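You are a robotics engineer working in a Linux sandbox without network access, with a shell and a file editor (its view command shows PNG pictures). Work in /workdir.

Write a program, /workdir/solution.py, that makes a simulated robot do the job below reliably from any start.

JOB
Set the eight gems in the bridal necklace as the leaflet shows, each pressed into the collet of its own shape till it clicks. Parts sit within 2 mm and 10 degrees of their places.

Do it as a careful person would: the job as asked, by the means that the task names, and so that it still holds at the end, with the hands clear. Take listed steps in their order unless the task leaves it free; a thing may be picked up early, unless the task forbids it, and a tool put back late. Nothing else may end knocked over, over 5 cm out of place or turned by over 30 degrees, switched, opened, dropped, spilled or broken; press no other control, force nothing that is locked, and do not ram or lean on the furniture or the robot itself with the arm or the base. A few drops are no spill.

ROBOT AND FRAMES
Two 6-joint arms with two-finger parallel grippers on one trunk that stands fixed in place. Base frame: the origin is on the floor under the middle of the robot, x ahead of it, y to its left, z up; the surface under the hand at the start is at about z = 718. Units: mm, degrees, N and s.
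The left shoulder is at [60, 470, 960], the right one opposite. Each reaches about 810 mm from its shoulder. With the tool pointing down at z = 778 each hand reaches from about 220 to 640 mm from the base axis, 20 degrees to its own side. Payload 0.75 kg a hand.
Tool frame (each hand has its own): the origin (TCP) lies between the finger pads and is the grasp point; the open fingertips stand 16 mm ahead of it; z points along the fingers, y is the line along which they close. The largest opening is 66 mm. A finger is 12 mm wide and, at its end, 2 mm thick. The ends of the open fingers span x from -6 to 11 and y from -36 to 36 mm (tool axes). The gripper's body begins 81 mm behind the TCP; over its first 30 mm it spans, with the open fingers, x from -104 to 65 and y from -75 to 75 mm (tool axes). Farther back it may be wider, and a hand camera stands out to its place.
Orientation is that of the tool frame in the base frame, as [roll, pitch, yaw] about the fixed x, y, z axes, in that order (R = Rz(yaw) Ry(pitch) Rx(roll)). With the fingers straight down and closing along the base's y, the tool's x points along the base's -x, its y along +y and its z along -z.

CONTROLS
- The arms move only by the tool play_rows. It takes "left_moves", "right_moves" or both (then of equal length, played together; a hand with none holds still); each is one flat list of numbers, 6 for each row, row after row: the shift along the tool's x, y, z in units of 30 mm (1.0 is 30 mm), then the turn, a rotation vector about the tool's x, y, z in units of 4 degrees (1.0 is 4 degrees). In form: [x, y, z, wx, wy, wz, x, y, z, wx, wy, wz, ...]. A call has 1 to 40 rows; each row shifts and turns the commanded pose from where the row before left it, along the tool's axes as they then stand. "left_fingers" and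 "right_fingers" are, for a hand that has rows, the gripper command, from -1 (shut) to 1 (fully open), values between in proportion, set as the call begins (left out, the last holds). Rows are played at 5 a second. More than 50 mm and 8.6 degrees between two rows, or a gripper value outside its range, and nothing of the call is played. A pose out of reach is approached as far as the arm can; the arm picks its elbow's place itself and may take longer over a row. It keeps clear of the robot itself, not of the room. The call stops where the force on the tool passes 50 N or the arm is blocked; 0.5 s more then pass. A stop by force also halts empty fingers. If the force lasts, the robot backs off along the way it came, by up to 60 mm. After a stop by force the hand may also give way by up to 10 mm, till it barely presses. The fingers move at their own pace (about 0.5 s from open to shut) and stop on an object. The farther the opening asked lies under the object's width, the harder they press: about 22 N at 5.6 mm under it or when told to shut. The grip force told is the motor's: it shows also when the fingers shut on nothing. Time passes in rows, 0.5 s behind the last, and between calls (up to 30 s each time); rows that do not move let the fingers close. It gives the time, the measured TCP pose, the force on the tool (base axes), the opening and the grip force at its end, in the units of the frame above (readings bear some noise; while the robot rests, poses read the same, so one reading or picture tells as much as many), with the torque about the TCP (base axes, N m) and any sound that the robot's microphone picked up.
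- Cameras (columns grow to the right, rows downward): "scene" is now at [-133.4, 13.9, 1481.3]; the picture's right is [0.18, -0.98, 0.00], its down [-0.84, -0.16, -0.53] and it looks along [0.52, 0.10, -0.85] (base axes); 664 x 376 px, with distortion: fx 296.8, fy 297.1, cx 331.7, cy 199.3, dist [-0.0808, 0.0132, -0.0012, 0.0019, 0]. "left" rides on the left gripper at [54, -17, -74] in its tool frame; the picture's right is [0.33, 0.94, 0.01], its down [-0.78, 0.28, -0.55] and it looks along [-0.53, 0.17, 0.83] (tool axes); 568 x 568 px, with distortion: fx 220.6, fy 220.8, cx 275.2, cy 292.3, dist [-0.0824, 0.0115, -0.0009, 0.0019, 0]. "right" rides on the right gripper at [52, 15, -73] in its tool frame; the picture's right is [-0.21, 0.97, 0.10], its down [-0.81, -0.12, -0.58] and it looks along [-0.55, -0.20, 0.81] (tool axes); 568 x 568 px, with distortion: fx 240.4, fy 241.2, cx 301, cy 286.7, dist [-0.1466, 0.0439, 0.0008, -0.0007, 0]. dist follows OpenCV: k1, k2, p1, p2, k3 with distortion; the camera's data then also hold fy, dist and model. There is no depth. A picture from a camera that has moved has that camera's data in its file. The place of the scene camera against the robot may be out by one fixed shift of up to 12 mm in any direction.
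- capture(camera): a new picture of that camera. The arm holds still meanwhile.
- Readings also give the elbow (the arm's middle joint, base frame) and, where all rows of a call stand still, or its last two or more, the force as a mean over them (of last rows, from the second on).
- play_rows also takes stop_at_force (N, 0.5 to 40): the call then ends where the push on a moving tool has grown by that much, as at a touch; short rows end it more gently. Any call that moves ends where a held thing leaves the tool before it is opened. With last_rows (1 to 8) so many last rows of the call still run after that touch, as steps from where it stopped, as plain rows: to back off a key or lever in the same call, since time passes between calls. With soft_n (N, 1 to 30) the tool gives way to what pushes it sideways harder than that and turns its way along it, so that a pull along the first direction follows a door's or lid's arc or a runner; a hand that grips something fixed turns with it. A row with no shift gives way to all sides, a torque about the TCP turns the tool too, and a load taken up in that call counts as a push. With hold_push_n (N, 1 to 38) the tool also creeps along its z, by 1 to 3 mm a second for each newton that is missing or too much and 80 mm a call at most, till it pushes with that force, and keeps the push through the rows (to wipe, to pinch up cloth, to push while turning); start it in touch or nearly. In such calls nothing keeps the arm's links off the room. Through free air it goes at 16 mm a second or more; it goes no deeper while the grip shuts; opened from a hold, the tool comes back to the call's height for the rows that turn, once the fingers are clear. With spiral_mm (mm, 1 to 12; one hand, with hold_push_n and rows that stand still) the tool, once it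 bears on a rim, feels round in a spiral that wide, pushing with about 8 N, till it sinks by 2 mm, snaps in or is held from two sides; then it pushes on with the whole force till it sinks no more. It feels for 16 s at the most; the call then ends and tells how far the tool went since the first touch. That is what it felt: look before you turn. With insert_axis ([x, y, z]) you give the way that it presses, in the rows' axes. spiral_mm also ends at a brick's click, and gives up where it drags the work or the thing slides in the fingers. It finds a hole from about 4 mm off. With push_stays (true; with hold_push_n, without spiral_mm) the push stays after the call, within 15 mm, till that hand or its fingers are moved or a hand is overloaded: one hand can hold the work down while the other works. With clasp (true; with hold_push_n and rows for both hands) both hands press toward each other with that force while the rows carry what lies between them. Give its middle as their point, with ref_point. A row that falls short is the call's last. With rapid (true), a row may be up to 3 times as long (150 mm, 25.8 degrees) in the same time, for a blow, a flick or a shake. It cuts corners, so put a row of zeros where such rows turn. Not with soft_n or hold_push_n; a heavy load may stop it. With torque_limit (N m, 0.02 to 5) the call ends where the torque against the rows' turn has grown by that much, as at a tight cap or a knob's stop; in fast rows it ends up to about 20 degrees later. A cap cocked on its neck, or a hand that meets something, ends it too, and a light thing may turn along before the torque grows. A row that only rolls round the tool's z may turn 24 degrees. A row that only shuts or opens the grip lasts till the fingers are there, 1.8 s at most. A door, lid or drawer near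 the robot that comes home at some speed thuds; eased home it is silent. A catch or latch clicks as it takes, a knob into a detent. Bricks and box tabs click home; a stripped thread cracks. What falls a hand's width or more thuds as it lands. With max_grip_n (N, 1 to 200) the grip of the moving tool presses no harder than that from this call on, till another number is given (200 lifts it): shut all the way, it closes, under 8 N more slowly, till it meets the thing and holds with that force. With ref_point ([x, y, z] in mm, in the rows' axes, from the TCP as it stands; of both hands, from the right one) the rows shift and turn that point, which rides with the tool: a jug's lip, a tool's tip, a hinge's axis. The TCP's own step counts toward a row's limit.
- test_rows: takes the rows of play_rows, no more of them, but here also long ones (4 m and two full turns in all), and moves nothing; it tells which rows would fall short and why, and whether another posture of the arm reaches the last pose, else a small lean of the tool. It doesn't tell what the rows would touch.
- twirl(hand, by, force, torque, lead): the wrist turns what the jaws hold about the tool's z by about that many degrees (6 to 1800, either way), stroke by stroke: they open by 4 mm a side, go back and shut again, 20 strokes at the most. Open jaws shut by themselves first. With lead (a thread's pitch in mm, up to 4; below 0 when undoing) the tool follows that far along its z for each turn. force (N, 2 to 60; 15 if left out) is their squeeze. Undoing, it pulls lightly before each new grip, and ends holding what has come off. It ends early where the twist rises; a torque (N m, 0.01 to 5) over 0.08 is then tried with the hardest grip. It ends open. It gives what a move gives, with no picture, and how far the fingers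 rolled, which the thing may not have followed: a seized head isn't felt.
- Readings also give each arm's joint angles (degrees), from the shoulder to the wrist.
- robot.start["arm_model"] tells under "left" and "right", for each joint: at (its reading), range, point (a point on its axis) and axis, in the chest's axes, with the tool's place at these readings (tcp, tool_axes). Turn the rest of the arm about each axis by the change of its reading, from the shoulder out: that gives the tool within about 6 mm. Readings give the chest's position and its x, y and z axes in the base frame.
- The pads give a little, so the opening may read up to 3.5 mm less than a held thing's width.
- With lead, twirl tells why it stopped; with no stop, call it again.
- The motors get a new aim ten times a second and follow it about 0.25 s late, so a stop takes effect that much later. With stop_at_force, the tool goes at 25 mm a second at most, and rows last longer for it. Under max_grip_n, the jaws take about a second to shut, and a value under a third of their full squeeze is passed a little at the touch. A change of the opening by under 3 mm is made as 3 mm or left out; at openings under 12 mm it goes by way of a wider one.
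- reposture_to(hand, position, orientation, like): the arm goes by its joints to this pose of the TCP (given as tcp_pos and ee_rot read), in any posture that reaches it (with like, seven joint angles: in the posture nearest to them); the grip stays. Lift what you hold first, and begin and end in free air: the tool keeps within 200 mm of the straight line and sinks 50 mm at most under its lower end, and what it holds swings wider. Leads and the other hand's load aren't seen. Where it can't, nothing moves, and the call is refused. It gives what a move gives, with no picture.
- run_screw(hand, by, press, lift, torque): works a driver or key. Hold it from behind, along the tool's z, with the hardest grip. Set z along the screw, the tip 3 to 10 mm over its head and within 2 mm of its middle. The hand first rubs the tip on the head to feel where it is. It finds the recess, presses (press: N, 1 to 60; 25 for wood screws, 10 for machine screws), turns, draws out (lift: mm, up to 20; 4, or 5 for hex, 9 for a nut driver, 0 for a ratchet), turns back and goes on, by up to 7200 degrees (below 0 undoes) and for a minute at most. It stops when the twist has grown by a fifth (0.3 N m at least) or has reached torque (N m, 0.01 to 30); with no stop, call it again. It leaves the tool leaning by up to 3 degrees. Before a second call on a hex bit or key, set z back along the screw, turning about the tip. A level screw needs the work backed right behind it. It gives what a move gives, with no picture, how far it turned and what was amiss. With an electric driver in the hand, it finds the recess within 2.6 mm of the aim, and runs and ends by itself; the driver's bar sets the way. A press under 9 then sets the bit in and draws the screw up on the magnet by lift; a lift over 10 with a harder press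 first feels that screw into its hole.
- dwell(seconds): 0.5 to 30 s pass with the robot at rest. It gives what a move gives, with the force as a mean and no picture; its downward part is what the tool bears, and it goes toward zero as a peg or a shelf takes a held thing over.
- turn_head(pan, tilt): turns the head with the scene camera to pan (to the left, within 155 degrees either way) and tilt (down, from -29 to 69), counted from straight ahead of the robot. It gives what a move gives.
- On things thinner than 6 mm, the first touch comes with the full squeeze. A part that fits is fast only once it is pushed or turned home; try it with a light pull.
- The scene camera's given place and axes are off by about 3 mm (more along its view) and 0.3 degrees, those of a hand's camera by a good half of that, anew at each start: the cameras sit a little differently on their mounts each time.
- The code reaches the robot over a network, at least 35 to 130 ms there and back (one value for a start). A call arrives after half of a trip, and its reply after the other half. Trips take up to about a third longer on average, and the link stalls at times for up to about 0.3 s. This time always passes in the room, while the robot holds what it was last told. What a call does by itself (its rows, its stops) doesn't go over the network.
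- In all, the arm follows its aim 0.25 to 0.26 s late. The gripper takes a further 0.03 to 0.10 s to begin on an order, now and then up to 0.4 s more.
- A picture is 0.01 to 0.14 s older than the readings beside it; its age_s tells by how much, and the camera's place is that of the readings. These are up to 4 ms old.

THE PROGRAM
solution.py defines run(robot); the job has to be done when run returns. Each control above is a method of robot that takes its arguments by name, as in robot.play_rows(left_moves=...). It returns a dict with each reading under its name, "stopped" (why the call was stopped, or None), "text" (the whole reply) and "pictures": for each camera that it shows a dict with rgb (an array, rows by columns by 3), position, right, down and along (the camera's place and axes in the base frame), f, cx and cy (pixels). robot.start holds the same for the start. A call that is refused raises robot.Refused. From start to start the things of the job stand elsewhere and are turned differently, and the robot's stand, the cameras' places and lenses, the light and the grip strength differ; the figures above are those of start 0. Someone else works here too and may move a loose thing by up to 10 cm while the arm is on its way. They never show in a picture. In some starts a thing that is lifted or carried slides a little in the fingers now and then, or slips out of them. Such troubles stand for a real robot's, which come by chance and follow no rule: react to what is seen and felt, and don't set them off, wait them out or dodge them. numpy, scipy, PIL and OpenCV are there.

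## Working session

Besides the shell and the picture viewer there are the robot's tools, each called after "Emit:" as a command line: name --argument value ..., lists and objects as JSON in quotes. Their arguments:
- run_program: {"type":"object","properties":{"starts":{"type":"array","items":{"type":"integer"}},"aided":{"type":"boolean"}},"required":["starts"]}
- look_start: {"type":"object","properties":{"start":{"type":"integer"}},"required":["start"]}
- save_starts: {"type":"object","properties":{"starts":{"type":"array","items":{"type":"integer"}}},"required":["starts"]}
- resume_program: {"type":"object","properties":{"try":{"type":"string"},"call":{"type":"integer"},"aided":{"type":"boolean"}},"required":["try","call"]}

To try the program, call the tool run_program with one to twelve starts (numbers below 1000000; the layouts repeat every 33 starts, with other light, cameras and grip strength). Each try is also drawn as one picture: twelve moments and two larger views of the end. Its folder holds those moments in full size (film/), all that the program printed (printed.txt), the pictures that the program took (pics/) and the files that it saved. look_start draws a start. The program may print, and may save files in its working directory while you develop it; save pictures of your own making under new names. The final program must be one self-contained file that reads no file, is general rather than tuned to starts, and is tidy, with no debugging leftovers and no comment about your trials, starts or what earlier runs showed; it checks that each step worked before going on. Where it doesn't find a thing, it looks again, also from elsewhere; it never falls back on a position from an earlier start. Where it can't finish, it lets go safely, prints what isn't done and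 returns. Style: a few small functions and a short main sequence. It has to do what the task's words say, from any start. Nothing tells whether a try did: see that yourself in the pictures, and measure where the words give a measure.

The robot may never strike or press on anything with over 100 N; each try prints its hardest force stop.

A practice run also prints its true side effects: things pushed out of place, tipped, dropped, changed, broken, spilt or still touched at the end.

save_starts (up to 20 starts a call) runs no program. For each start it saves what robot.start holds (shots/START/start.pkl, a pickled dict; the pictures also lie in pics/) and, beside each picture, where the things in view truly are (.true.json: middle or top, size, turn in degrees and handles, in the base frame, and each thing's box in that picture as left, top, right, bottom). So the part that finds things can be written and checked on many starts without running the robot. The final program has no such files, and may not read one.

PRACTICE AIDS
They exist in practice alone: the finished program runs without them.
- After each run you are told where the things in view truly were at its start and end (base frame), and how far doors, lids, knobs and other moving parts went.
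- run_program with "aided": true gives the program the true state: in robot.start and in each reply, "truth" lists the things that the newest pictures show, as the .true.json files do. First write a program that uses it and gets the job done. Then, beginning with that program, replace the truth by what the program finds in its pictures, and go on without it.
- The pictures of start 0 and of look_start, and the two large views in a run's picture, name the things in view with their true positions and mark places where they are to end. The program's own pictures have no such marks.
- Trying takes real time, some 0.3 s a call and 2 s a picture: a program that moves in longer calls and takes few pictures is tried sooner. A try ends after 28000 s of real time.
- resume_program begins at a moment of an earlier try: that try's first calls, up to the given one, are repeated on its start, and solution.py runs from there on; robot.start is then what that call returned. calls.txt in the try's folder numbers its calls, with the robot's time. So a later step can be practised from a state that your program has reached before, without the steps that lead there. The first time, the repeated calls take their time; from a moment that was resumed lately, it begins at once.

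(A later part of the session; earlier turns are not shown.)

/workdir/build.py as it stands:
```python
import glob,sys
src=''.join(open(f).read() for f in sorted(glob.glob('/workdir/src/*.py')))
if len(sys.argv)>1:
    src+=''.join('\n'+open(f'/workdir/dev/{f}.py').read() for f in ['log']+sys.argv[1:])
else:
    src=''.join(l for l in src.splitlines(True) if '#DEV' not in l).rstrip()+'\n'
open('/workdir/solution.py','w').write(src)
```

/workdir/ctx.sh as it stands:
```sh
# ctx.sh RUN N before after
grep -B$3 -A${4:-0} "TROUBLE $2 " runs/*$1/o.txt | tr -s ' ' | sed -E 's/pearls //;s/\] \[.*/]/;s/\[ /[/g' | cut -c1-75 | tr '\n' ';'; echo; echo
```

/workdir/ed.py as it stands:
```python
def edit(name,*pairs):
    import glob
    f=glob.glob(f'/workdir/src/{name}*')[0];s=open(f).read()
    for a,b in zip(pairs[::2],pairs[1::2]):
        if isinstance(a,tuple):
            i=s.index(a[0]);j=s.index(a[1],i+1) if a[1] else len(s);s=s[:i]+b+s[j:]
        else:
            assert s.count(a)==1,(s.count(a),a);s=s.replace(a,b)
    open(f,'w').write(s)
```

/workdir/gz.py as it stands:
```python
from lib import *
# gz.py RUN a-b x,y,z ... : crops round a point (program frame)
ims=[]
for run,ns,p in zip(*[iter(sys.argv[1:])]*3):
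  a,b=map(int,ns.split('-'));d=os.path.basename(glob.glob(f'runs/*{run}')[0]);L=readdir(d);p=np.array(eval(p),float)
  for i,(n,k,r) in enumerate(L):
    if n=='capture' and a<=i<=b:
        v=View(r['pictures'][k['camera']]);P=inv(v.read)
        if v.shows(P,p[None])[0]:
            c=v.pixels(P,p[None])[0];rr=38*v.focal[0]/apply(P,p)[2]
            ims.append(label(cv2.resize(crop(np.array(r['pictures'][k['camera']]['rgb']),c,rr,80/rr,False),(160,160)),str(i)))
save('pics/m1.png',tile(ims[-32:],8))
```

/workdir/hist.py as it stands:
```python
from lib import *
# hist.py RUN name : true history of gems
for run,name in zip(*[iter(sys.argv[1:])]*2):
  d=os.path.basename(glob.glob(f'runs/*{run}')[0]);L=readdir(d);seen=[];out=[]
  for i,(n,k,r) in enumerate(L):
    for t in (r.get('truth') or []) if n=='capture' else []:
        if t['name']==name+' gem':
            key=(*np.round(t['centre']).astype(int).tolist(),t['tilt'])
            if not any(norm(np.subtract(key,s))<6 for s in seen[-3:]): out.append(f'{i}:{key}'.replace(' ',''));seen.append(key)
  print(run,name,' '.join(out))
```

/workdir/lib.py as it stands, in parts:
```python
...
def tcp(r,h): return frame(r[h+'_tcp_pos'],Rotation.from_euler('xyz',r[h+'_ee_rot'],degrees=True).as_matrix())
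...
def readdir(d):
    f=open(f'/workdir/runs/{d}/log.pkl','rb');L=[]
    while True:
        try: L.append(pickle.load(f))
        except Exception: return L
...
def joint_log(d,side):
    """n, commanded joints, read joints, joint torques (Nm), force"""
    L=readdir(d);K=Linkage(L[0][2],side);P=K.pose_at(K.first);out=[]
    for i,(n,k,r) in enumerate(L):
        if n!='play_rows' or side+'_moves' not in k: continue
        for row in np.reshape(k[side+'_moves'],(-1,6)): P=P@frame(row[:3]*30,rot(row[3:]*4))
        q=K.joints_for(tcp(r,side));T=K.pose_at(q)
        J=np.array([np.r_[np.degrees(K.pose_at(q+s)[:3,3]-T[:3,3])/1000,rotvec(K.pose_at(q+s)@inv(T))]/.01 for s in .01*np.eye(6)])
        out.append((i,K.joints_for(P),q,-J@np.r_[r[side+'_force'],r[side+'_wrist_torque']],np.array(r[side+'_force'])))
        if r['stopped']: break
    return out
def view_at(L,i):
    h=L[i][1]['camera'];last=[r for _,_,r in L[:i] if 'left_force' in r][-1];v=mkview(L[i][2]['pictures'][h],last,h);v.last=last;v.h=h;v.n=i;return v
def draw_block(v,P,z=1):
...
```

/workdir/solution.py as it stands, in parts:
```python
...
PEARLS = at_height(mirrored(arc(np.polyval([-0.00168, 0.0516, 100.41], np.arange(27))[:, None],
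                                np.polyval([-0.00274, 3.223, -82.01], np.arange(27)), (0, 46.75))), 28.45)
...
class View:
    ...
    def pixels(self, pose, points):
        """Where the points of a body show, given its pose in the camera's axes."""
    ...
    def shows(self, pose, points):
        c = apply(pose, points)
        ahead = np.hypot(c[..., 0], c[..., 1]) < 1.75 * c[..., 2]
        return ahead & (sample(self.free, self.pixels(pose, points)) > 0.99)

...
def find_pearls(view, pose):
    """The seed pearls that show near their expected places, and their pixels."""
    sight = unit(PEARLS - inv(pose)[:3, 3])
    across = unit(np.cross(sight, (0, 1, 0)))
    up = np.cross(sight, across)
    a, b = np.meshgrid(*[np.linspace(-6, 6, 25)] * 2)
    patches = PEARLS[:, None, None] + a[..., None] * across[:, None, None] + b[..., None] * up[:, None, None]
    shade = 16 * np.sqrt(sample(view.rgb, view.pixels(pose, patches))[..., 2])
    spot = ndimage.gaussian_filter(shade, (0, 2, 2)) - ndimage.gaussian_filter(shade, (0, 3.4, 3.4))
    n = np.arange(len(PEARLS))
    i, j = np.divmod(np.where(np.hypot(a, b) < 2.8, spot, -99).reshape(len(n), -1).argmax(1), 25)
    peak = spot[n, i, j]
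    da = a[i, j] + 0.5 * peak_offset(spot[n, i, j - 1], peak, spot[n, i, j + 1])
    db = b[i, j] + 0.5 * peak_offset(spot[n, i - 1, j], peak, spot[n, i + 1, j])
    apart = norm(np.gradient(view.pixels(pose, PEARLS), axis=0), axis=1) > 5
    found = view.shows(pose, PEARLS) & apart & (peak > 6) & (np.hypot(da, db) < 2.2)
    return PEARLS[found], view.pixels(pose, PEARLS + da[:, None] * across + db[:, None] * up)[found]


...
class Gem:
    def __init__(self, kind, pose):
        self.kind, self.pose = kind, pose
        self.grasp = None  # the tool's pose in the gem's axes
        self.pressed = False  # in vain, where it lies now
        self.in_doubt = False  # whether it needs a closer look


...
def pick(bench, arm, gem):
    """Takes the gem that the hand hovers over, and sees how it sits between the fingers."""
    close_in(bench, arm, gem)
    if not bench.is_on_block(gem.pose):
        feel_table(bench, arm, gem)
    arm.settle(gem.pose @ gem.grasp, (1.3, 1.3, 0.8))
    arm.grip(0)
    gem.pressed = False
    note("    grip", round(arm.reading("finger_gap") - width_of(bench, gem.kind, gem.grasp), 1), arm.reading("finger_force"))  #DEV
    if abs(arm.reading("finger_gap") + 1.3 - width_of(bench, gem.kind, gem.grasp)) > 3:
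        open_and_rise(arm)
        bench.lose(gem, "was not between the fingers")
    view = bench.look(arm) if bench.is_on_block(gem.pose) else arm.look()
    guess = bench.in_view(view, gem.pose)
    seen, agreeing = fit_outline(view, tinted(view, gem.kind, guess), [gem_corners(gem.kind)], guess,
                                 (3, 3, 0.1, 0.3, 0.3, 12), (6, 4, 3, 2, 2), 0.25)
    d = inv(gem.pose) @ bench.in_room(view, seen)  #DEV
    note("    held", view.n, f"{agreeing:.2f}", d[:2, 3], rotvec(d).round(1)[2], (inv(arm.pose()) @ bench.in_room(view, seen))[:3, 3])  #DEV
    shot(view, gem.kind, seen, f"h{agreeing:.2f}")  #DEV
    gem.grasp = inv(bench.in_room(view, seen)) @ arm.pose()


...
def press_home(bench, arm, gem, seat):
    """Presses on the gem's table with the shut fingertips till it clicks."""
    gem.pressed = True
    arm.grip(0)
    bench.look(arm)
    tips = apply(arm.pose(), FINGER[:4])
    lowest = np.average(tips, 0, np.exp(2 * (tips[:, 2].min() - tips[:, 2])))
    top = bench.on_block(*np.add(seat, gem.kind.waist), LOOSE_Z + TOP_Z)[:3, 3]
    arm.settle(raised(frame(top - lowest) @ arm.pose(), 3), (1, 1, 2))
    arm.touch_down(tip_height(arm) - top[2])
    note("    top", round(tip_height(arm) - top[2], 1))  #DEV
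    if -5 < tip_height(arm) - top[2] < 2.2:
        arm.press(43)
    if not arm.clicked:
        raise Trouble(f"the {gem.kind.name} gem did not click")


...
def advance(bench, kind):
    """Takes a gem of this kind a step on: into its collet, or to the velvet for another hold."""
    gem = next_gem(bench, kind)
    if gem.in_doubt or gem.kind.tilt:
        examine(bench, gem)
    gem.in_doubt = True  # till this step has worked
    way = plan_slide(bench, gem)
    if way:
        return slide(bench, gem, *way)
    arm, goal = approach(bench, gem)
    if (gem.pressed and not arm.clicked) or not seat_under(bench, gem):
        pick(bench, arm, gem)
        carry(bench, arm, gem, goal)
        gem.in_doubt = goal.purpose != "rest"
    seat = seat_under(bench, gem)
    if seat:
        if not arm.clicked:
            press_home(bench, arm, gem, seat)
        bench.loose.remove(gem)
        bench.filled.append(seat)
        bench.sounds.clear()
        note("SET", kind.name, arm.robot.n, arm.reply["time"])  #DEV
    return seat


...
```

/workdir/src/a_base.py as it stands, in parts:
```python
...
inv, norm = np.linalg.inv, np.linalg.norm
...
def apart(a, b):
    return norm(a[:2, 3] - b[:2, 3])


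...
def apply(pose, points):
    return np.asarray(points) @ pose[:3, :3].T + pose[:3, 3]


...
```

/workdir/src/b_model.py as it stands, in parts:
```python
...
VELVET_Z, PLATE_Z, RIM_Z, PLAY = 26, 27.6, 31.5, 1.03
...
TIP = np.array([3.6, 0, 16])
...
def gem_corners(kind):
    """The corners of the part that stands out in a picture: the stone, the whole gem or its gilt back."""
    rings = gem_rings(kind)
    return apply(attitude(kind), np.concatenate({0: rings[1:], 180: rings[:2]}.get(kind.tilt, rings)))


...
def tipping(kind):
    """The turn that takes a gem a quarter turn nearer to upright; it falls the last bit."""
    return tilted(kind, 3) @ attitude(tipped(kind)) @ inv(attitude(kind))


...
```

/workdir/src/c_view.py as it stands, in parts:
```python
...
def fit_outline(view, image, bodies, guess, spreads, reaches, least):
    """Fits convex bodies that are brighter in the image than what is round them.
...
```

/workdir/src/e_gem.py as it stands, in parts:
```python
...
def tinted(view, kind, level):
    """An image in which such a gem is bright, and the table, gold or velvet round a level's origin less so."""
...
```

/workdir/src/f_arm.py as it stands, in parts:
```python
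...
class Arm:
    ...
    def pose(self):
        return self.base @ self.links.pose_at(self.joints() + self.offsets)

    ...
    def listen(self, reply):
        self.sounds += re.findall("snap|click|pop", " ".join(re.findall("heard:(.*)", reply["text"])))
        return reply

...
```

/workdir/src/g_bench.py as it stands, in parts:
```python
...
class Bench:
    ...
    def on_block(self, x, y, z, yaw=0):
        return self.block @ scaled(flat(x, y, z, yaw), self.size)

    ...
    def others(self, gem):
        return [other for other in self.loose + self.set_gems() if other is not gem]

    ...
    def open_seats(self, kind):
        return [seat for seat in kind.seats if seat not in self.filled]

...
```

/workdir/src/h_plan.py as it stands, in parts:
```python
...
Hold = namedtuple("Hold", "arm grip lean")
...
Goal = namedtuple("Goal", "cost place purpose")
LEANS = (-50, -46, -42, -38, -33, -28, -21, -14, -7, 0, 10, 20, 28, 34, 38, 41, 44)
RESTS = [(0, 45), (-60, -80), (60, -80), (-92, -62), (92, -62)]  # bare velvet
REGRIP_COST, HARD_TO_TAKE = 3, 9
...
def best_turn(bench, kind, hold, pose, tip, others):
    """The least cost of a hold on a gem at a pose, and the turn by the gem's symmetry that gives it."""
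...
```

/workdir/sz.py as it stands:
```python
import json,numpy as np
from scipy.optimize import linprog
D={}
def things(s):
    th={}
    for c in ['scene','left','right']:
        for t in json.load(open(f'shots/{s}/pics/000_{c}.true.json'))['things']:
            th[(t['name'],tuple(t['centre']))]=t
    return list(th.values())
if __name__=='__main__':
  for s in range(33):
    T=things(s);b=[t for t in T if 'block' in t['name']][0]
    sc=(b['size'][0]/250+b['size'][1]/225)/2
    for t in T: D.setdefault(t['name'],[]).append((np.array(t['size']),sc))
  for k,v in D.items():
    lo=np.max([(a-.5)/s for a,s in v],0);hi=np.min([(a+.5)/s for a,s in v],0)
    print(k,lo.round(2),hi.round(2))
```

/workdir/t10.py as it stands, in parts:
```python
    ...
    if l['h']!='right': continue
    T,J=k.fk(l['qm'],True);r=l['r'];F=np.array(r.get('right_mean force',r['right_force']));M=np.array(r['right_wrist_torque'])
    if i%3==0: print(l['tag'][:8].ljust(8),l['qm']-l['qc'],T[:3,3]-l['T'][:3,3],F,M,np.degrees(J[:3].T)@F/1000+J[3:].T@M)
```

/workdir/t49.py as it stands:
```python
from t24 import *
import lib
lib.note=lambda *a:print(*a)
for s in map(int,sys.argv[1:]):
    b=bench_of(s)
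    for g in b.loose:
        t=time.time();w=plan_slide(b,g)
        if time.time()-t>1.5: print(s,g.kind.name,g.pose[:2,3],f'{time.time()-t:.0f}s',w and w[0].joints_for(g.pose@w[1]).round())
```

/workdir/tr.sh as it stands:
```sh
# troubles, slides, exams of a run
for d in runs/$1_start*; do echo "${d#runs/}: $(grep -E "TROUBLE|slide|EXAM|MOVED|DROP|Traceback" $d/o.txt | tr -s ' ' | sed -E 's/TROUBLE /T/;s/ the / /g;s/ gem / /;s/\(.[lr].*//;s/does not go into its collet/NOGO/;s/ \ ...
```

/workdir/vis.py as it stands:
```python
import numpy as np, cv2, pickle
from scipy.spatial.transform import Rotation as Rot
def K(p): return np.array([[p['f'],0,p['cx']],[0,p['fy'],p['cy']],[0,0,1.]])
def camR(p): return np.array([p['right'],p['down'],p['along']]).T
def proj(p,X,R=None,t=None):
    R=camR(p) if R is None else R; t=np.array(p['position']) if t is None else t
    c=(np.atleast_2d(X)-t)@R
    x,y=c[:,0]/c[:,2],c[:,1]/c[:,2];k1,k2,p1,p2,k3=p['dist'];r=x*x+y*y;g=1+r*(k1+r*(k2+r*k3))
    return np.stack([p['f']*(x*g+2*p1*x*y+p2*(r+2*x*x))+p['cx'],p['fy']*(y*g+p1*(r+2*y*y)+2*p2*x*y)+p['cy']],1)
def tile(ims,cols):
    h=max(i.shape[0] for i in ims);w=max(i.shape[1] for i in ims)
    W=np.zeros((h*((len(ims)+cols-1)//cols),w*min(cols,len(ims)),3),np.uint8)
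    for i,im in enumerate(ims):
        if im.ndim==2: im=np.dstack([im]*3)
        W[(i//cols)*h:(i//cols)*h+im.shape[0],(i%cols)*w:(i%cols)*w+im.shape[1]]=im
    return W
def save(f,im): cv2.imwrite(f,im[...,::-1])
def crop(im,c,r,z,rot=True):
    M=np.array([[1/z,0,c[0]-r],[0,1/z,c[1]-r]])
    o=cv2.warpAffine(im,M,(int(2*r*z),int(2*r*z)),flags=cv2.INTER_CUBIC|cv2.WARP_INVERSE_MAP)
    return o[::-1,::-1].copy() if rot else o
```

View /workdir/pics/m1.png

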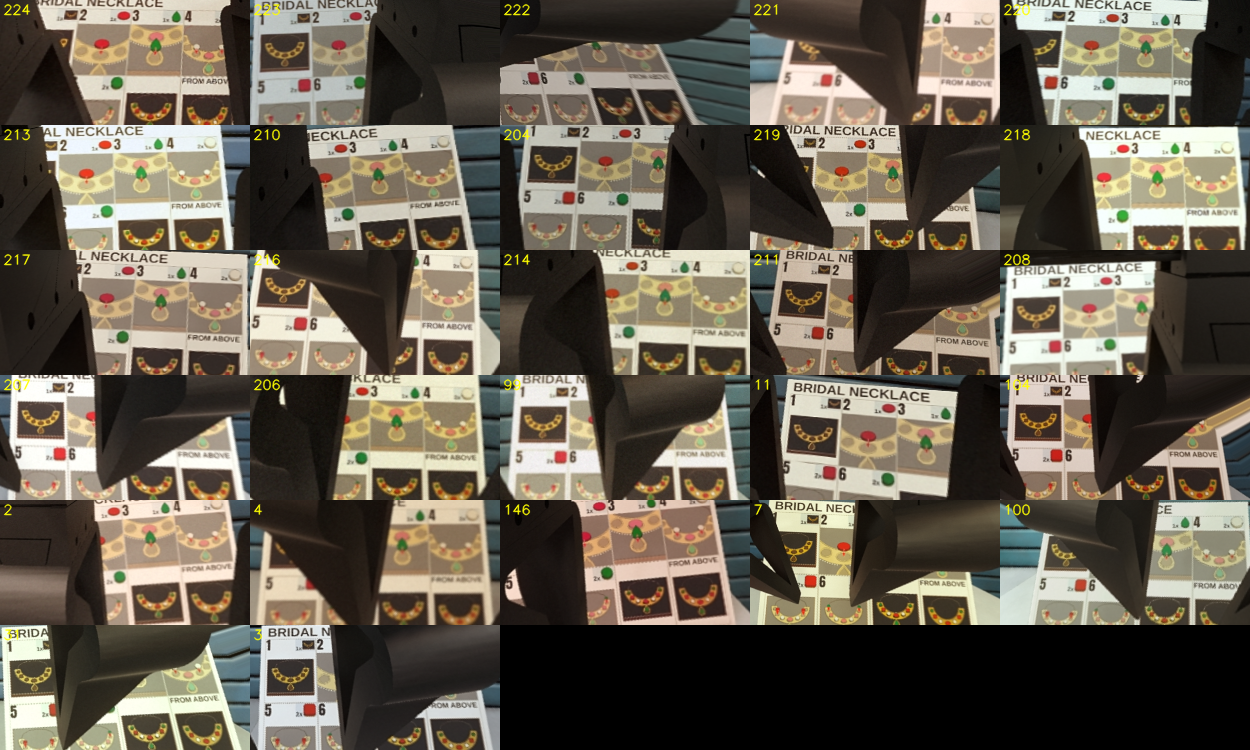

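Emit:
run_program --starts '[225,226,227,228,230,215,205,212]' --aided true

```text
start 225: the program ran to its end; ended at 727 s after 397 calls; force stops 0; side effects: none; picture: runs/031_start225/film.png
truly, at the start (base frame, mm): oval gem middle [543.0, -249.0, 725.0], turned -34.0 degrees; drop gem middle [455.0, 173.0, 725.0], turned 54.0 degrees; round gem middle [498.0, 120.0, 725.0], turned 68.0 degrees; round gem middle [423.0, -258.0, 725.0], turned 53.0 degrees; square gem middle [287.0, 191.0, 725.0], turned -124.0 degrees; square gem middle [507.0, -295.0, 725.0], turned -62.0 degrees; small round gem middle [450.0, -216.0, 725.0], turned -42.0 degrees; small round gem middle [371.0, 117.0, 725.0], turned 177.0 degrees; necklace setting block middle [453.0, -42.0, 734.0], turned -88.0 degrees
truly, at the end (base frame, mm): oval gem middle [421.0, -46.0, 752.0], turned 93.0 degrees; drop gem middle [378.0, -48.0, 752.0], turned -87.0 degrees; round gem middle [429.0, -8.0, 752.0], turned 32.0 degrees; round gem middle [432.0, -83.0, 752.0], turned -117.0 degrees; square gem middle [450.0, 20.0, 752.0], turned -87.0 degrees; square gem middle [456.0, -109.0, 752.0], turned 92.0 degrees; small round gem middle [485.0, -121.0, 752.0], turned 94.0 degrees; small round gem middle [478.0, 35.0, 752.0], turned 92.0 degrees; scrap tray middle [510.0, 497.0, 732.0], turned -74.0 degrees
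All eight gems are set.

start 226: the program ran to its end; ended at 738 s after 396 calls; force stops 0; side effects: none; picture: runs/031_start226/film.png
truly, at the start (base frame, mm): oval gem middle [462.0, 175.0, 724.0], turned -98.0 degrees; drop gem middle [405.0, 288.0, 724.0], turned 45.0 degrees; round gem middle [257.0, 198.0, 724.0], turned -117.0 degrees; round gem middle [282.0, -271.0, 724.0], turned 9.0 degrees; square gem middle [292.0, -232.0, 724.0], turned -121.0 degrees; square gem middle [304.0, 309.0, 724.0], turned -109.0 degrees; small round gem middle [376.0, -183.0, 724.0], turned 101.0 degrees; small round gem middle [350.0, -276.0, 724.0], turned -71.0 degrees; necklace setting block middle [369.0, 5.0, 734.0], turned -96.0 degrees; leaflet middle [732.0, -139.0, 845.0], turned -94.0 degrees; scrap tray middle [426.0, 496.0, 732.0], turned -118.0 degrees
truly, at the end (base frame, mm): oval gem middle [335.0, 8.0, 754.0], turned 83.0 degrees; drop gem middle [287.0, 13.0, 754.0], turned -95.0 degrees; round gem middle [348.0, 48.0, 754.0], turned 24.0 degrees; round gem middle [341.0, -34.0, 754.0], turned 177.0 degrees; square gem middle [363.0, -65.0, 754.0], turned 176.0 degrees; square gem middle [376.0, 75.0, 754.0], turned -97.0 degrees; small round gem middle [393.0, -83.0, 754.0], turned -122.0 degrees; small round gem middle [409.0, 87.0, 754.0], turned 117.0 degrees; scrap tray middle [426.0, 496.0, 732.0], turned -118.0 degrees
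All eight gems are set.

start 227: the program ran to its end; ended at 728 s after 407 calls; force stops 0; side effects: none; picture: runs/031_start227/film.png
truly, at the start (base frame, mm): oval gem middle [292.0, 107.0, 723.0], turned -79.0 degrees; drop gem middle [422.0, 425.0, 723.0], turned -15.0 degrees; round gem middle [251.0, 337.0, 723.0], turned 54.0 degrees; round gem middle [519.0, -77.0, 723.0], turned 16.0 degrees; square gem middle [587.0, -141.0, 723.0], turned 85.0 degrees; square gem middle [434.0, -208.0, 723.0], turned 23.0 degrees; small round gem middle [339.0, 295.0, 723.0], turned -132.0 degrees; small round gem middle [617.0, -62.0, 723.0], turned 70.0 degrees; necklace setting block middle [455.0, 75.0, 732.0], turned -82.0 degrees; scrap tray middle [421.0, 579.0, 732.0], turned -63.0 degrees
truly, at the end (base frame, mm): oval gem middle [432.0, 71.0, 750.0], turned -80.0 degrees; drop gem middle [390.0, 63.0, 750.0], turned -79.0 degrees; round gem middle [434.0, 109.0, 750.0], turned 11.0 degrees; round gem middle [447.0, 36.0, 750.0], turned 8.0 degrees; square gem middle [473.0, 14.0, 750.0], turned -171.0 degrees; square gem middle [452.0, 138.0, 750.0], turned 101.0 degrees; small round gem middle [504.0, 6.0, 750.0], turned -49.0 degrees; small round gem middle [477.0, 156.0, 750.0], turned -137.0 degrees; scrap tray middle [421.0, 579.0, 732.0], turned -63.0 degrees; necklace setting block middle [461.0, 76.0, 732.0], turned -80.0 degrees
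All eight gems are set.

start 228: the program ran to its end; ended at 775 s after 442 calls; force stops 0; side effects: none; picture: runs/031_start228/film.png
truly, at the start (base frame, mm): oval gem middle [387.0, -347.0, 717.0], turned 177.0 degrees; drop gem middle [511.0, 92.0, 717.0], turned 144.0 degrees; round gem middle [261.0, 276.0, 717.0], turned -70.0 degrees; round gem middle [305.0, -158.0, 717.0], turned 27.0 degrees; square gem middle [434.0, -145.0, 717.0], turned -49.0 degrees; square gem middle [426.0, 181.0, 717.0], turned 86.0 degrees; small round gem middle [465.0, -194.0, 717.0], turned -134.0 degrees; small round gem middle [235.0, 39.0, 717.0], turned 89.0 degrees; necklace setting block middle [370.0, 17.0, 727.0], turned -90.0 degrees; leaflet middle [695.0, 3.0, 836.0], turned -108.0 degrees
truly, at the end (base frame, mm): drop gem middle [288.0, 16.0, 746.0], turned -90.0 degrees; round gem middle [344.0, 55.0, 746.0], turned -33.0 degrees; round gem middle [343.0, -25.0, 746.0], turned -1.0 degrees; square gem middle [366.0, -53.0, 746.0], turned -1.0 degrees; square gem middle [369.0, 82.0, 746.0], turned -92.0 degrees; small round gem middle [400.0, 96.0, 746.0], turned 57.0 degrees; small round gem middle [396.0, -69.0, 746.0], turned -150.0 degrees; scrap tray middle [491.0, 538.0, 726.0], turned -96.0 degrees; necklace setting block middle [365.0, 14.0, 727.0], turned -91.0 degrees
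All eight gems are set.

start 230: the program ran to its end; ended at 628 s after 355 calls; force stops 0; side effects: none; picture: runs/031_start230/film.png
truly, at the start (base frame, mm): drop gem middle [387.0, 134.0, 730.0], turned -42.0 degrees; round gem middle [556.0, -264.0, 730.0], turned -89.0 degrees; round gem middle [454.0, -266.0, 730.0], turned 172.0 degrees; square gem middle [424.0, 190.0, 730.0], turned -95.0 degrees; small round gem middle [295.0, 146.0, 730.0], turned -68.0 degrees; small round gem middle [416.0, 281.0, 730.0], turned 171.0 degrees; necklace setting block middle [466.0, -61.0, 739.0], turned -39.0 degrees
truly, at the end (base frame, mm): oval gem middle [451.0, -79.0, 757.0], turned 141.0 degrees; drop gem middle [424.0, -112.0, 757.0], turned -40.0 degrees; round gem middle [484.0, -95.0, 757.0], turned -131.0 degrees; round gem middle [428.0, -49.0, 757.0], turned 82.0 degrees; square gem middle [423.0, -16.0, 757.0], turned -130.0 degrees; square gem middle [518.0, -95.0, 757.0], turned -129.0 degrees; small round gem middle [546.0, -82.0, 757.0], turned -71.0 degrees; small round gem middle [430.0, 13.0, 757.0], turned -158.0 degrees; scrap tray middle [503.0, 415.0, 738.0], turned -53.0 degrees; stained dial middle [448.0, 668.0, 761.0], turned -69.0 degrees; onyx clock case middle [442.0, 666.0, 756.0], turned -69.0 degrees; necklace setting block middle [469.0, -57.0, 739.0], turned -39.0 degrees
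All eight gems are set.

start 215: the program ran to its end; ended at 1028 s after 550 calls; force stops 0; side effects: none; picture: runs/031_start215/film.png
truly, at the start (base frame, mm): oval gem middle [320.0, 179.0, 719.0], turned -119.0 degrees; drop gem middle [436.0, -329.0, 719.0], turned 4.0 degrees; round gem middle [306.0, 270.0, 719.0], turned 159.0 degrees; round gem middle [197.0, 163.0, 719.0], turned -126.0 degrees; square gem middle [399.0, -296.0, 719.0], turned -97.0 degrees; square gem middle [189.0, 292.0, 719.0], turned 152.0 degrees; small round gem middle [594.0, -132.0, 719.0], turned 119.0 degrees; small round gem middle [491.0, -211.0, 719.0], turned -152.0 degrees; necklace setting block middle [423.0, 25.0, 729.0], turned -57.0 degrees
truly, at the end (base frame, mm): oval gem middle [405.0, 6.0, 747.0], turned -56.0 degrees; drop gem middle [369.0, -19.0, 747.0], turned -56.0 degrees; round gem middle [392.0, 42.0, 747.0], turned 33.0 degrees; round gem middle [434.0, -21.0, 747.0], turned -55.0 degrees; square gem middle [467.0, -30.0, 747.0], turned 34.0 degrees; square gem middle [396.0, 77.0, 747.0], turned -145.0 degrees; small round gem middle [499.0, -26.0, 747.0], turned 127.0 degrees; small round gem middle [413.0, 104.0, 747.0], turned 62.0 degrees; scrap tray middle [243.0, 492.0, 728.0], turned -100.0 degrees
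All eight gems are set.

start 205: the program ran to its end; ended at 732 s after 407 calls; force stops 0; side effects: none; picture: runs/031_start205/film.png
truly, at the start (base frame, mm): oval gem middle [370.0, 212.0, 734.0], turned -157.0 degrees; drop gem middle [634.0, -398.0, 734.0], turned -122.0 degrees; round gem middle [390.0, -317.0, 734.0], turned -72.0 degrees; round gem middle [566.0, -275.0, 734.0], turned 124.0 degrees; square gem middle [512.0, 162.0, 734.0], turned 102.0 degrees; square gem middle [438.0, 224.0, 734.0], turned -150.0 degrees; small round gem middle [400.0, -387.0, 734.0], turned 92.0 degrees; small round gem middle [482.0, 219.0, 734.0], turned -73.0 degrees; necklace setting block middle [492.0, -53.0, 743.0], turned -82.0 degrees; leaflet middle [741.0, 66.0, 859.0], turned -80.0 degrees; scrap tray middle [486.0, 379.0, 742.0], turned -113.0 degrees
truly, at the end (base frame, mm): oval gem middle [461.0, -58.0, 762.0], turned -82.0 degrees; drop gem middle [416.0, -65.0, 762.0], turned -82.0 degrees; round gem middle [465.0, -18.0, 762.0], turned -173.0 degrees; round gem middle [476.0, -96.0, 762.0], turned -169.0 degrees; square gem middle [484.0, 13.0, 762.0], turned 9.0 degrees; square gem middle [504.0, -119.0, 762.0], turned -174.0 degrees; small round gem middle [536.0, -129.0, 762.0], turned -114.0 degrees; small round gem middle [511.0, 32.0, 762.0], turned -81.0 degrees; scrap tray middle [486.0, 379.0, 742.0], turned -113.0 degrees; stained dial middle [437.0, 630.0, 764.0], turned -140.0 degrees; onyx clock case middle [433.0, 635.0, 759.0], turned -140.0 degrees
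All eight gems are set.

start 212: the program ran to its end; ended at 759 s after 433 calls; force stops 0; side effects: none; picture: runs/031_start212/film.png
truly, at the start (base frame, mm): oval gem middle [450.0, 295.0, 719.0], turned -30.0 degrees; drop gem middle [595.0, 38.0, 719.0], turned -160.0 degrees; round gem middle [606.0, -163.0, 719.0], turned -76.0 degrees; round gem middle [608.0, -58.0, 719.0], turned -74.0 degrees; square gem middle [413.0, -220.0, 719.0], turned -158.0 degrees; square gem middle [376.0, 191.0, 719.0], turned 131.0 degrees; small round gem middle [570.0, -238.0, 719.0], turned 76.0 degrees; small round gem middle [475.0, 191.0, 719.0], turned 65.0 degrees; necklace setting block middle [451.0, -39.0, 729.0], turned -85.0 degrees; leaflet middle [770.0, -117.0, 844.0], turned -82.0 degrees
truly, at the end (base frame, mm): oval gem middle [418.0, -40.0, 748.0], turned 95.0 degrees; drop gem middle [372.0, -44.0, 748.0], turned -85.0 degrees; round gem middle [425.0, 2.0, 748.0], turned 4.0 degrees; round gem middle [432.0, -80.0, 748.0], turned 4.0 degrees; square gem middle [459.0, -106.0, 748.0], turned -86.0 degrees; square gem middle [447.0, 33.0, 748.0], turned 5.0 degrees; small round gem middle [492.0, -119.0, 748.0], turned 70.0 degrees; small round gem middle [477.0, 50.0, 748.0], turned 66.0 degrees; scrap tray middle [436.0, 473.0, 725.0], turned -65.0 degrees; knurled dome nut middle [322.0, 715.0, 779.0], turned -51.0 degrees; minute hand middle [337.0, 728.0, 768.0], turned -51.0 degrees; hour hand middle [331.0, 722.0, 759.0], turned -51.0 degrees; knurled ring nut middle [322.0, 715.0, 750.0], turned -51.0 degrees; stained dial middle [322.0, 715.0, 751.0], turned -51.0 degrees; onyx clock case middle [317.0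, 711.0, 745.0], turned -51.0 degrees
All eight gems are set.
```

```bash
cd /workdir && export OMP_NUM_THREADS=1; cp -r src old/src_031; ./tr.sh 031 | cut -c1-520; python hist.py 031_start228 oval; cat > fin.py <<'E'
from lib import *
# fin.py 0NN : the last picture of each try that shows most of the necklace, and the peak force read
ims=[]
for d in sorted(glob.glob(f'runs/{sys.argv[1]}_*')):
    L=readdir(os.path.basename(d))
    F=[(round(max(norm(r['left_force']),norm(r['right_force']))),i) for i,(n,k,r) in enumerate(L) if n=='play_rows']
    H=[h.strip()[:60] for n,k,r in L for h in re.findall('heard:(.*)',r['text'])]
    print(d[9:],sorted(F)[-3:],len(H),set(re.sub(r'[\d.]+','',h) for h in H))
E
python fin.py 031 | cut -c1-260
```

```text
031_start205: T365 small round NOGO;EXAM 371 small round 0 0.92;
031_start212:  slide 18.9 3.9 ;EXAM 96 drop 0 0.98;T179 round NOGO;EXAM 185 round 0 0.93;T212 round NOGO;EXAM 219 round 0 0.96;T377 small round is not where it was;EXAM 383 small round 90 0.09;T383 small round is not what lies there;
031_start215: T230 round NOGO;EXAM 237 round 0 0.96;T350 square NOGO;EXAM 358 square 0 0.91;T437 small round did not click;EXAM 443 small round 0 0.81;
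031_start225: T45 oval is not where it was;EXAM 51 oval 0 0.35;T51 oval is not what lies there;T140 drop NOGO;EXAM 147 drop 0 0.86;
031_start226: T43 oval is not where it was;EXAM 49 oval 0 0.38;T49 oval is not what lies there;EXAM 108 drop 0 0.92;
031_start227: T309 small round did not click;EXAM 316 small round 0 0.67;
031_start228: T301 small round NOGO;EXAM 307 small round 0 0.94;T348 small round is not where it was;EXAM 354 small round 0 0.98;T404 small round NOGO;EXAM 410 small round 0 0.92;
031_start230: 
031_start228 oval 3:(387,-347,717,0) 61:(335,11,763,1) 65:(338,16,758,1) 70:(338,16,747,0) 289:(332,16,746,0)
start205 [(30, 405), (32, 325), (37, 326)] 8 {'snap'}
start212 [(34, 77), (34, 128), (38, 280)] 8 {'snap'}
start215 [(33, 102), (34, 435), (43, 436)] 8 {'snap'}
start225 [(31, 218), (33, 101), (38, 179)] 8 {'snap'}
start226 [(34, 394), (35, 143), (36, 330)] 8 {'snap'}
start227 [(35, 306), (40, 307), (49, 308)] 8 {'snap'}
start228 [(35, 155), (35, 338), (36, 255)] 8 {'snap'}
start230 [(19, 331), (21, 288), (23, 76)] 8 {'snap'}
```

```bash
cd /workdir && export OMP_NUM_THREADS=1; ./ctx.sh 031_start215 437 11; ./ctx.sh 031_start227 309 11; grep "plan small" runs/031_start215/o.txt runs/031_start227/o.txt -h | cut -c19-80 | tr '\n' ';'; cat > t59.py <<'E'
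from lib import *
for run,a,b in (('031_start215',422,444),('031_start227',294,317),('029_start206',352,378),('029_start206',425,450)):
    L=readdir(run);print();print(run)
    for i in range(a,b):
        n,k,r=L[i]
        if n=='capture':
            p=apply(tcp(view_at(L,i).last,k['camera']),TIP)
            print(i,*[(*t['centre'],t['yaw'],t['tilt']) for t in r['truth'] if t['name']=='small round gem' and norm(t['centre'][:2]-p[:2])<40],end='; ')
E
python t59.py | sed 's/\.0//g'; python gz.py 031_start215 422-444 413,104,750 031_start227 294-317 477,156,753 029_start206 352-378 619,-116,767 029_start206 425-450 596,47,767
```

```text
 settle [-1.33 -3.77 -2.72]; settle [1.63 0.08 -2.04]; settle [0.25 -1.86 -2.03]; settle [-1.21 -0.86 -0.48]; settle [0.73 0.45 0.18]; top 0.7; push 7 [-8.2 -8.9 16.1]; push 14 [-8.8 -10.6 22.1]; push 21 [-2.4 -0.8 29.1]; push 28 [-4.2 -5.3 33.7]; push 35 [-0.4 1. 42.7];TROUBLE 437 the small round gem did not click;

 look 298 right 0.70 ag 0.99 True [-0.4 -0.5 -0.7]; settle [1.26 -0.19 0.44]; settle [0.36 0.56 -0.93]; top 0.6; push 7 [-7.9 -6.2 12.4]; push 14 [-9.2 -7.7 18.4]; push 21 [-3.2 -2.8 22.2]; push 28 [-4.3 -4.1 28.8]; push 35 [-1.5 -2.8 35.1]; push 42 [0.2 -1.6 40.1]; push 45 [-9.3 -8.7 47.2];TROUBLE 309 the small round gem did not click;

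 5.4 right 15 -21 210 (80.55, 31.75, 27.6, 150); 5.4 right 15 -21 240 (80.55, 31.75, 27.6, 150); 10.2 right 15 -21 30 (-92, -62, 26, 180); 1.9 left 15 10 120 (-80.55, 31.75, 27.6, 120); 6.5 right 15 -21 150 (80.55, 31.75, 27.6, 180); 6.7 right 15 -21 30 (80.55, 31.75, 27.6, 180); 10.3 right 15 38 0 (80.55, 31.75, 27.6, 60); 10.9 left 15 -21 60 (-92, -62, 26, 30); 10.6 right 15 28 270 (60, -80, 26, 0); 10.8 left 15 -21 90 (-92, -62, 26, 30); 1.5 left 15 10 300 (-80.55, 31.75, 27.6, 150); 5.8 left 15 -21 30 (80.55, 31.75, 27.6, 120);
031_start215
425 (498, -27, 748, -115, 0); 439 (499, -26, 748, -116, 0); 441 (499, -26, 748, -116, 0); 443 (499, -26, 748, -116, 0); 
031_start227
294 (499, 9, 751, 129, 1); 298; 312 (503, 5, 751, 146, 0); 314 (503, 5, 751, 146, 0); 316 (503, 5, 751, 146, 0); 
029_start206
358 (621, -116, 765, -82, 0); 362 (620, -116, 765, -82, 0); 372 (621, -117, 765, -82, 0); 374 (621, -117, 765, -82, 0); 377 (621, -117, 765, -82, 0); 
029_start206
429 (597, 45, 765, -52, 0); 433 (597, 46, 765, -53, 0); 444 (597, 46, 765, -71, 0); 447 (597, 46, 765, -71, 0); 449 (597, 46, 765, -71, 0); 
```

```bash
cd /workdir && export OMP_NUM_THREADS=1; grep "did not click" runs/*/o.txt | sed 's/runs.//;s/.o.txt:TROUBLE//;s/ gem did not click//' | tr '\n' ';'; echo; for a in "031_start215 437" "031_start227 309" "029_start206 370" "029_start206 442"; do set -- $a; grep -B7 "TROUBLE $2 " runs/$1/o.txt | grep push | sed -E 's/.*\] \[(.*)\].*/\1/' | tr -s ' ' | tr '\n' ';'; echo; done; python - <<'E'
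import glob,re,numpy as np
# force read at the push before the click, for each gem
for d in sorted(glob.glob('/workdir/runs/0[23][901]_*')):
    if '020' in d or '021' in d: continue
    out=[];P=[]
    for l in open(d+'/o.txt'):
        if ' push ' in l: P.append(float(re.search(r'\[(.*?)\]',l)[1].split()[2]))
        if l.startswith('SET'): out.append(l[4:6]+str(round(P[-2]) if len(P)>1 else '-'));P=[]
        if 'not click' in l: out.append('X');P=[]
    if len(out)>=8: print(d[-3:],*out,end=' | ')
E
```

```text
019_start121 77 the oval;019_start121 302 the square;019_start121 498 the small round;019_start99 149 the round;019_start99 392 the small round;020_start146 299 the round;026_start4 330 the small round;029_start206 370 the small round;029_start206 442 the small round;031_start215 437 the small round;031_start227 309 the small round;
494.3 -19.8 772.42;494.47 -19.59 771.98;494.68 -19.41 771.8 ;494.67 -19.61 771.87;494.87 -19.62 771.77;
498.28 -2.34 769.67;498.69 -1.96 769.27;498.39 -2.16 769.26;498.39 -2.06 768.96;498.59 -2.19 768.85;498.59 -2.31 768.73;498.7 -2.22 768.43;
 615.58 -114.63 794.61; 615.75 -114.49 793.89; 615.86 -114.52 793.6 ; 616.81 -113.9 793.27;
587.68 50.98 789.65;588.39 50.97 788.62;588.81 50.44 788.01;588.97 50.38 787.62;588.78 50.19 787.12;
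206 ov20 dr13 ro13 ro17 sq16 sq15 X X sm29 sm21 | 207 ov26 dr22 ro21 ro18 sq23 sq23 sm22 sm21 | 208 ov- dr- ro- ro- sq- sq- sm- sm- | 211 ov21 dr27 ro22 ro20 sq21 sq24 sm22 sm25 | 214 ov18 dr20 ro22 ro21 sq22 sq23 sm23 sm30 | 216 ov18 dr14 ro- ro- sq25 sq12 sm- sm- | 217 ov- dr- ro- ro- sq- sq- sm- sm- | 218 ov- dr- ro- ro- sq- sq- sm- sm- | 219 ov- dr- ro21 ro- sq13 sq- sm32 sm- | 204 ov21 dr19 ro18 ro26 sq28 sq20 sm15 sm28 | 210 ov- dr- ro- ro- sq- sq- sm- sm- | 213 ov24 dr23 ro29 ro21 sq26 sq23 sm32 sm19 | 220 ov18 dr22 ro18 ro21 sq27 sq17 sm18 sm22 | 221 ov23 dr24 ro22 ro17 sq19 sq21 sm22 sm27 | 222 ov16 dr17 ro17 ro12 sq- sq11 sm15 sm15 | 223 ov14 dr- ro- ro- sq- sq14 sm14 sm- | 224 ov27 dr21 ro24 ro25 sq21 sq24 sm24 sm27 | 205 ov21 dr20 ro21 ro15 sq20 sq22 sm32 sm20 | 212 ov25 dr24 ro26 ro28 sq25 sq22 sm22 sm- | 215 ov23 dr19 ro22 ro25 sq22 sq22 X sm24 sm22 | 225 ov25 dr27 ro22 ro13 sq14 sq21 sm15 sm- | 226 ov- dr28 ro18 ro- sq19 sq16 sm27 sm27 | 227 ov22 dr20 ro12 ro26 sq17 sq- X sm25 sm15 | 228 ov21 dr21 ro30 ro22 sq14 sq27 sm27 sm14 | 230 ov16 dr- ro- ro- sq- sq- sm- sm- | 
```

```bash
cd /workdir && export OMP_NUM_THREADS=1; python gz.py 031_start215 415-444 499,-26,750 031_start227 290-317 503,5,753 029_start206 352-378 619,-116,767 029_start206 425-450 596,47,767
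```

```text
(no output)
```

View /workdir/pics/m1.png

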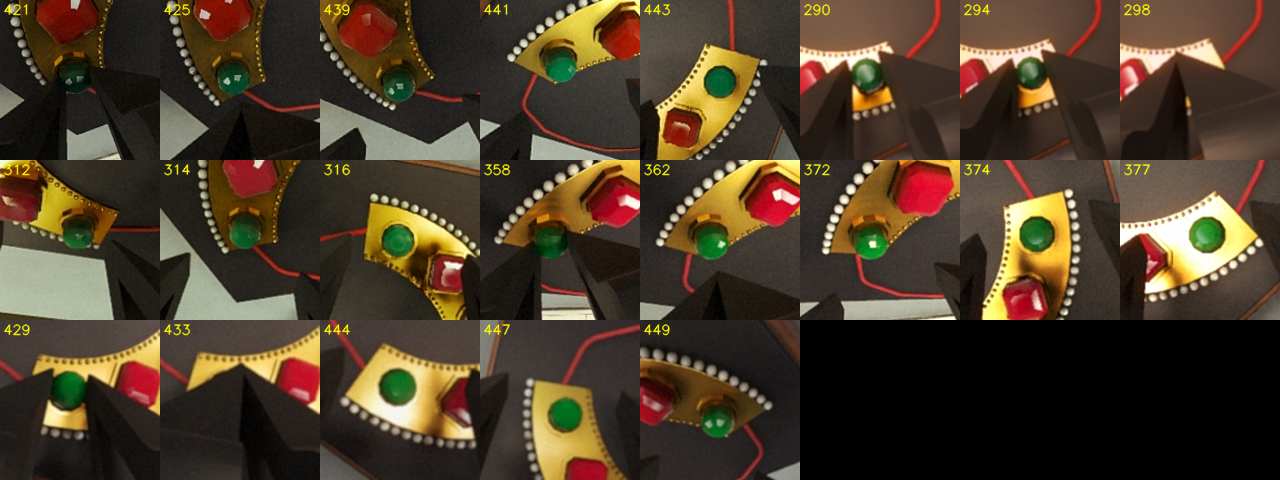

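```bash
cd /workdir && export OMP_NUM_THREADS=1; cat > e.py <<'E'
from ed import edit
edit('g_','self.pressed = False  # in vain, where it lies now','self.presses = 0  # how often it was pressed where it lies now')
edit('i_','gem.pressed = False','gem.presses = 0','gem.pressed = True','gem.presses += 1',
 'if (gem.pressed and not arm.clicked) or','if (gem.presses > 1 and not arm.clicked) or')
edit('d_','''    apart = norm(np.gradient(view.pixels(pose, PEARLS), axis=0), axis=1) > 5
    found = view.shows(pose, PEARLS) & apart &''','''    distinct = norm(np.gradient(view.pixels(pose, PEARLS), axis=0), axis=1) > 5
    found = view.shows(pose, PEARLS) & distinct &''')
E
python e.py; grep -l Traceback runs/*/o.txt; python build.py; wc solution.py; python - <<'E'
import ast,re,collections
s=open('/workdir/solution.py').read();t=ast.parse(s)
print('long',[i+1 for i,l in enumerate(s.splitlines()) if len(l)>120])
print('blank',[s[:m.start()].count('\n') for m in re.finditer(r'\n{4,}',s)], 'tight',[s[:m.start()].count('\n') for m in re.finditer(r'[^\n-]\n\n?(def|class) ',s) if not s[:m.start()+1].splitlines()[-1].startswith('# ---')])
W=collections.Counter(re.findall(r'\w+',s))
names={n.name for n in ast.walk(t) if isinstance(n,(ast.FunctionDef,ast.ClassDef))}|{n.id for n in ast.walk(t) if isinstance(n,ast.Name) and isinstance(n.ctx,ast.Store)}|{n.attr for n in ast.walk(t) if isinstance(n,ast.Attribute) and isinstance(n.ctx,ast.Store)}
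print('once',[n for n in names if W[n]==1])
for f in ast.walk(t):
    if isinstance(f,ast.FunctionDef):
        ld={n.id for n in ast.walk(f) if isinstance(n,ast.Name) and isinstance(n.ctx,ast.Load)}
        st={n.id for n in ast.walk(f) if isinstance(n,ast.Name) and isinstance(n.ctx,ast.Store)}|{a.arg for a in f.args.args}
        if st-ld-{'_'}: print('unused',f.name,st-ld-{'_'})
        if f.end_lineno-f.lineno>25: print('big',f.name,f.end_lineno-f.lineno)
print(re.findall(r'.*(?:note\(|shot\(|keep\(|truth|open\(|DEV|\.n\b).*',s))
E
sed -n 1,30p solution.py
```

```text
runs/021_start7/o.txt
runs/022_start3/o.txt
 1546  9410 73371 solution.py
long []
blank [16] tight []
once []
big plan 34
unused pick {'agreeing'}
[]
"""Sets the eight gems of the bridal necklace, guided by the hand cameras.

The parts are modelled in the units of a setting block that is 250 wide; their
true size is measured at each start. Poses are 4 x 4 matrices, angles degrees.
"""
import copy
import itertools
import re
from collections import namedtuple

import cv2
import numpy as np
from scipy import ndimage
from scipy.optimize import least_squares, linear_sum_assignment
from scipy.spatial.transform import Rotation

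inv, norm = np.linalg.inv, np.linalg.norm



class Trouble(Exception):
    """A step did not work out."""


class Missing(Exception):
    """A thing is not to be seen from anywhere."""


# ---------------------------------------------------------------- geometry
```

```bash
cd /workdir && for r in 021_start7 022_start3; do tail -n 7 runs/$r/o.txt | cut -c1-200; done
```

```text
  File "solution.py", line 1348, in run
    try: _run(robot)
         ~~~~^^^^^^^
  File "solution.py", line 1392, in _run
    gem = min((g for g in bench.loose if g.kind is kind), key=lambda g: plan(bench, g)[0]); home = gem.pose
ValueError: min() iterable argument is empty

  File "solution.py", line 656, in follow
    self.lose_track("it did not get where it was sent")
    ~~~~~~~~~~~~~~~^^^^^^^^^^^^^^^^^^^^^^^^^^^^^^^^^^^^
  File "solution.py", line 638, in lose_track
    raise Trouble(f"the {self.side} arm stopped: {why}")
<run_path>.Trouble: the right arm stopped: it did not get where it was sent
```

```bash
cd /workdir && export OMP_NUM_THREADS=1; (python t24.py 8 21 > o1.txt 2>&1; python t49.py 14 >> o1.txt 2>&1); cat > e.py <<'E'
from ed import edit
edit('a_','np.linalg.norm\n\ndef note','np.linalg.norm\ndef note')
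edit('i_','''    seen, agreeing = fit_outline(view, tinted(view, gem.kind, guess), [gem_corners(gem.kind)], guess,
                                 (3, 3''','''    seen, _ = fit_outline(view, tinted(view, gem.kind, guess), [gem_corners(gem.kind)], guess,
                          (3, 3''','view.n, f"{agreeing:.2f}", d[:2','view.n, f"{_:.2f}", d[:2','f"h{agreeing:.2f}"','f"h{_:.2f}"')
edit('h_', 'Goal = namedtuple("Goal", "cost place purpose")\n','Goal = namedtuple("Goal", "cost place purpose")\nNOWHERE = Goal(np.inf, None, None)\n',
 ('def plan(','def can_slide'),'''def hold_costs(bench, gem, pose, tip=np.eye(4)):
    """The cost and turn of each hold on a gem, were it at this pose."""
    near = [other for other in bench.others(gem) if apart(other.pose, pose) < 190]
    holds = [Hold(*hold) for hold in itertools.product(bench.arms, gem.kind.grips, LEANS)]
    return {hold: best_turn(bench, gem.kind, hold, pose, tip, near) for hold in holds}


def improved(goals, costs, place, purpose, onward=0):
    """The best goal of each hold, with one more place to choose from."""
    *place, yaw = place
    return {hold: min(goals.get(hold, NOWHERE), Goal(cost + onward, (*place, yaw + turn), purpose),
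                      key=lambda goal: goal.cost) for hold, (cost, turn) in costs.items()}


def cheapest(costs, goals):
    ways = [(cost + goals[hold].cost, hold, turn, goals[hold]) for hold, (cost, turn) in costs.items()]
    return min(ways, key=lambda way: way[0])


def plan(bench, gem, by_way_of_velvet=False):
    """The cheapest way to take a gem toward a collet: its cost, the hold, the turn to take it at, the goal."""
    rests = [(*rest, VELVET_Z, yaw) for rest in RESTS for yaw in range(0, gem.kind.repeat, 30)]
    if gem.kind.tilt:
        ends, tip, purpose = rests, tipping(gem.kind), "tip"
    else:
        ends, tip, purpose = [(*seat, PLATE_Z, 0) for seat in bench.open_seats(gem.kind)], np.eye(4), "set"
    taking, goals = hold_costs(bench, gem, gem.pose), {}
    for place in ends:
        goals = improved(goals, hold_costs(bench, gem, bench.on_block(*place), tip), place, purpose)
    if by_way_of_velvet or cheapest(taking, goals)[0] > REGRIP_COST:
        resting = {place: hold_costs(bench, gem, bench.on_block(*place)) for place in rests}
        for last in (False, True):
            onward = {place: REGRIP_COST + cheapest(costs, goals)[0] for place, costs in resting.items()}
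            goals = {} if last and by_way_of_velvet else goals
            for place, costs in resting.items():
                goals = improved(goals, costs, place, "rest", onward[place])
    return cheapest(taking, goals)


''',
'''        holds = itertools.product(bench.arms, gem.kind.grips, LEANS)
        return min(best_turn(bench, gem.kind, Hold(*hold), pose, np.eye(4), others)[0] for hold in holds)
''','''        return min(cost for cost, _ in hold_costs(bench, gem, pose).values())
''')
E
python e.py; (python t24.py 8 21 > o2.txt 2>&1; python t49.py 14 >> o2.txt 2>&1); diff o1.txt o2.txt | cut -c1-300; wc o2.txt; python build.py; python -c "import solution"
```

```text
1c1
< 8 18s ovR28 drL-28:13>drR28 roR28 roR34:7 sqR20:5 sqL41:13 smL38:7
---
> 8 22s ovR28 drL-28:13>drR28 roR28 roR34:7 sqR20:5 sqL41:13 smL38:7
  4  35 207 o2.txt
```

```bash
cd /workdir && python build.py && cp -r src old/src_032 && grep -c "DEV\|Logged" solution.py; md5sum solution.py
```

```text
0
5304a4825960c0b52c4e8132c622508e  solution.py
```

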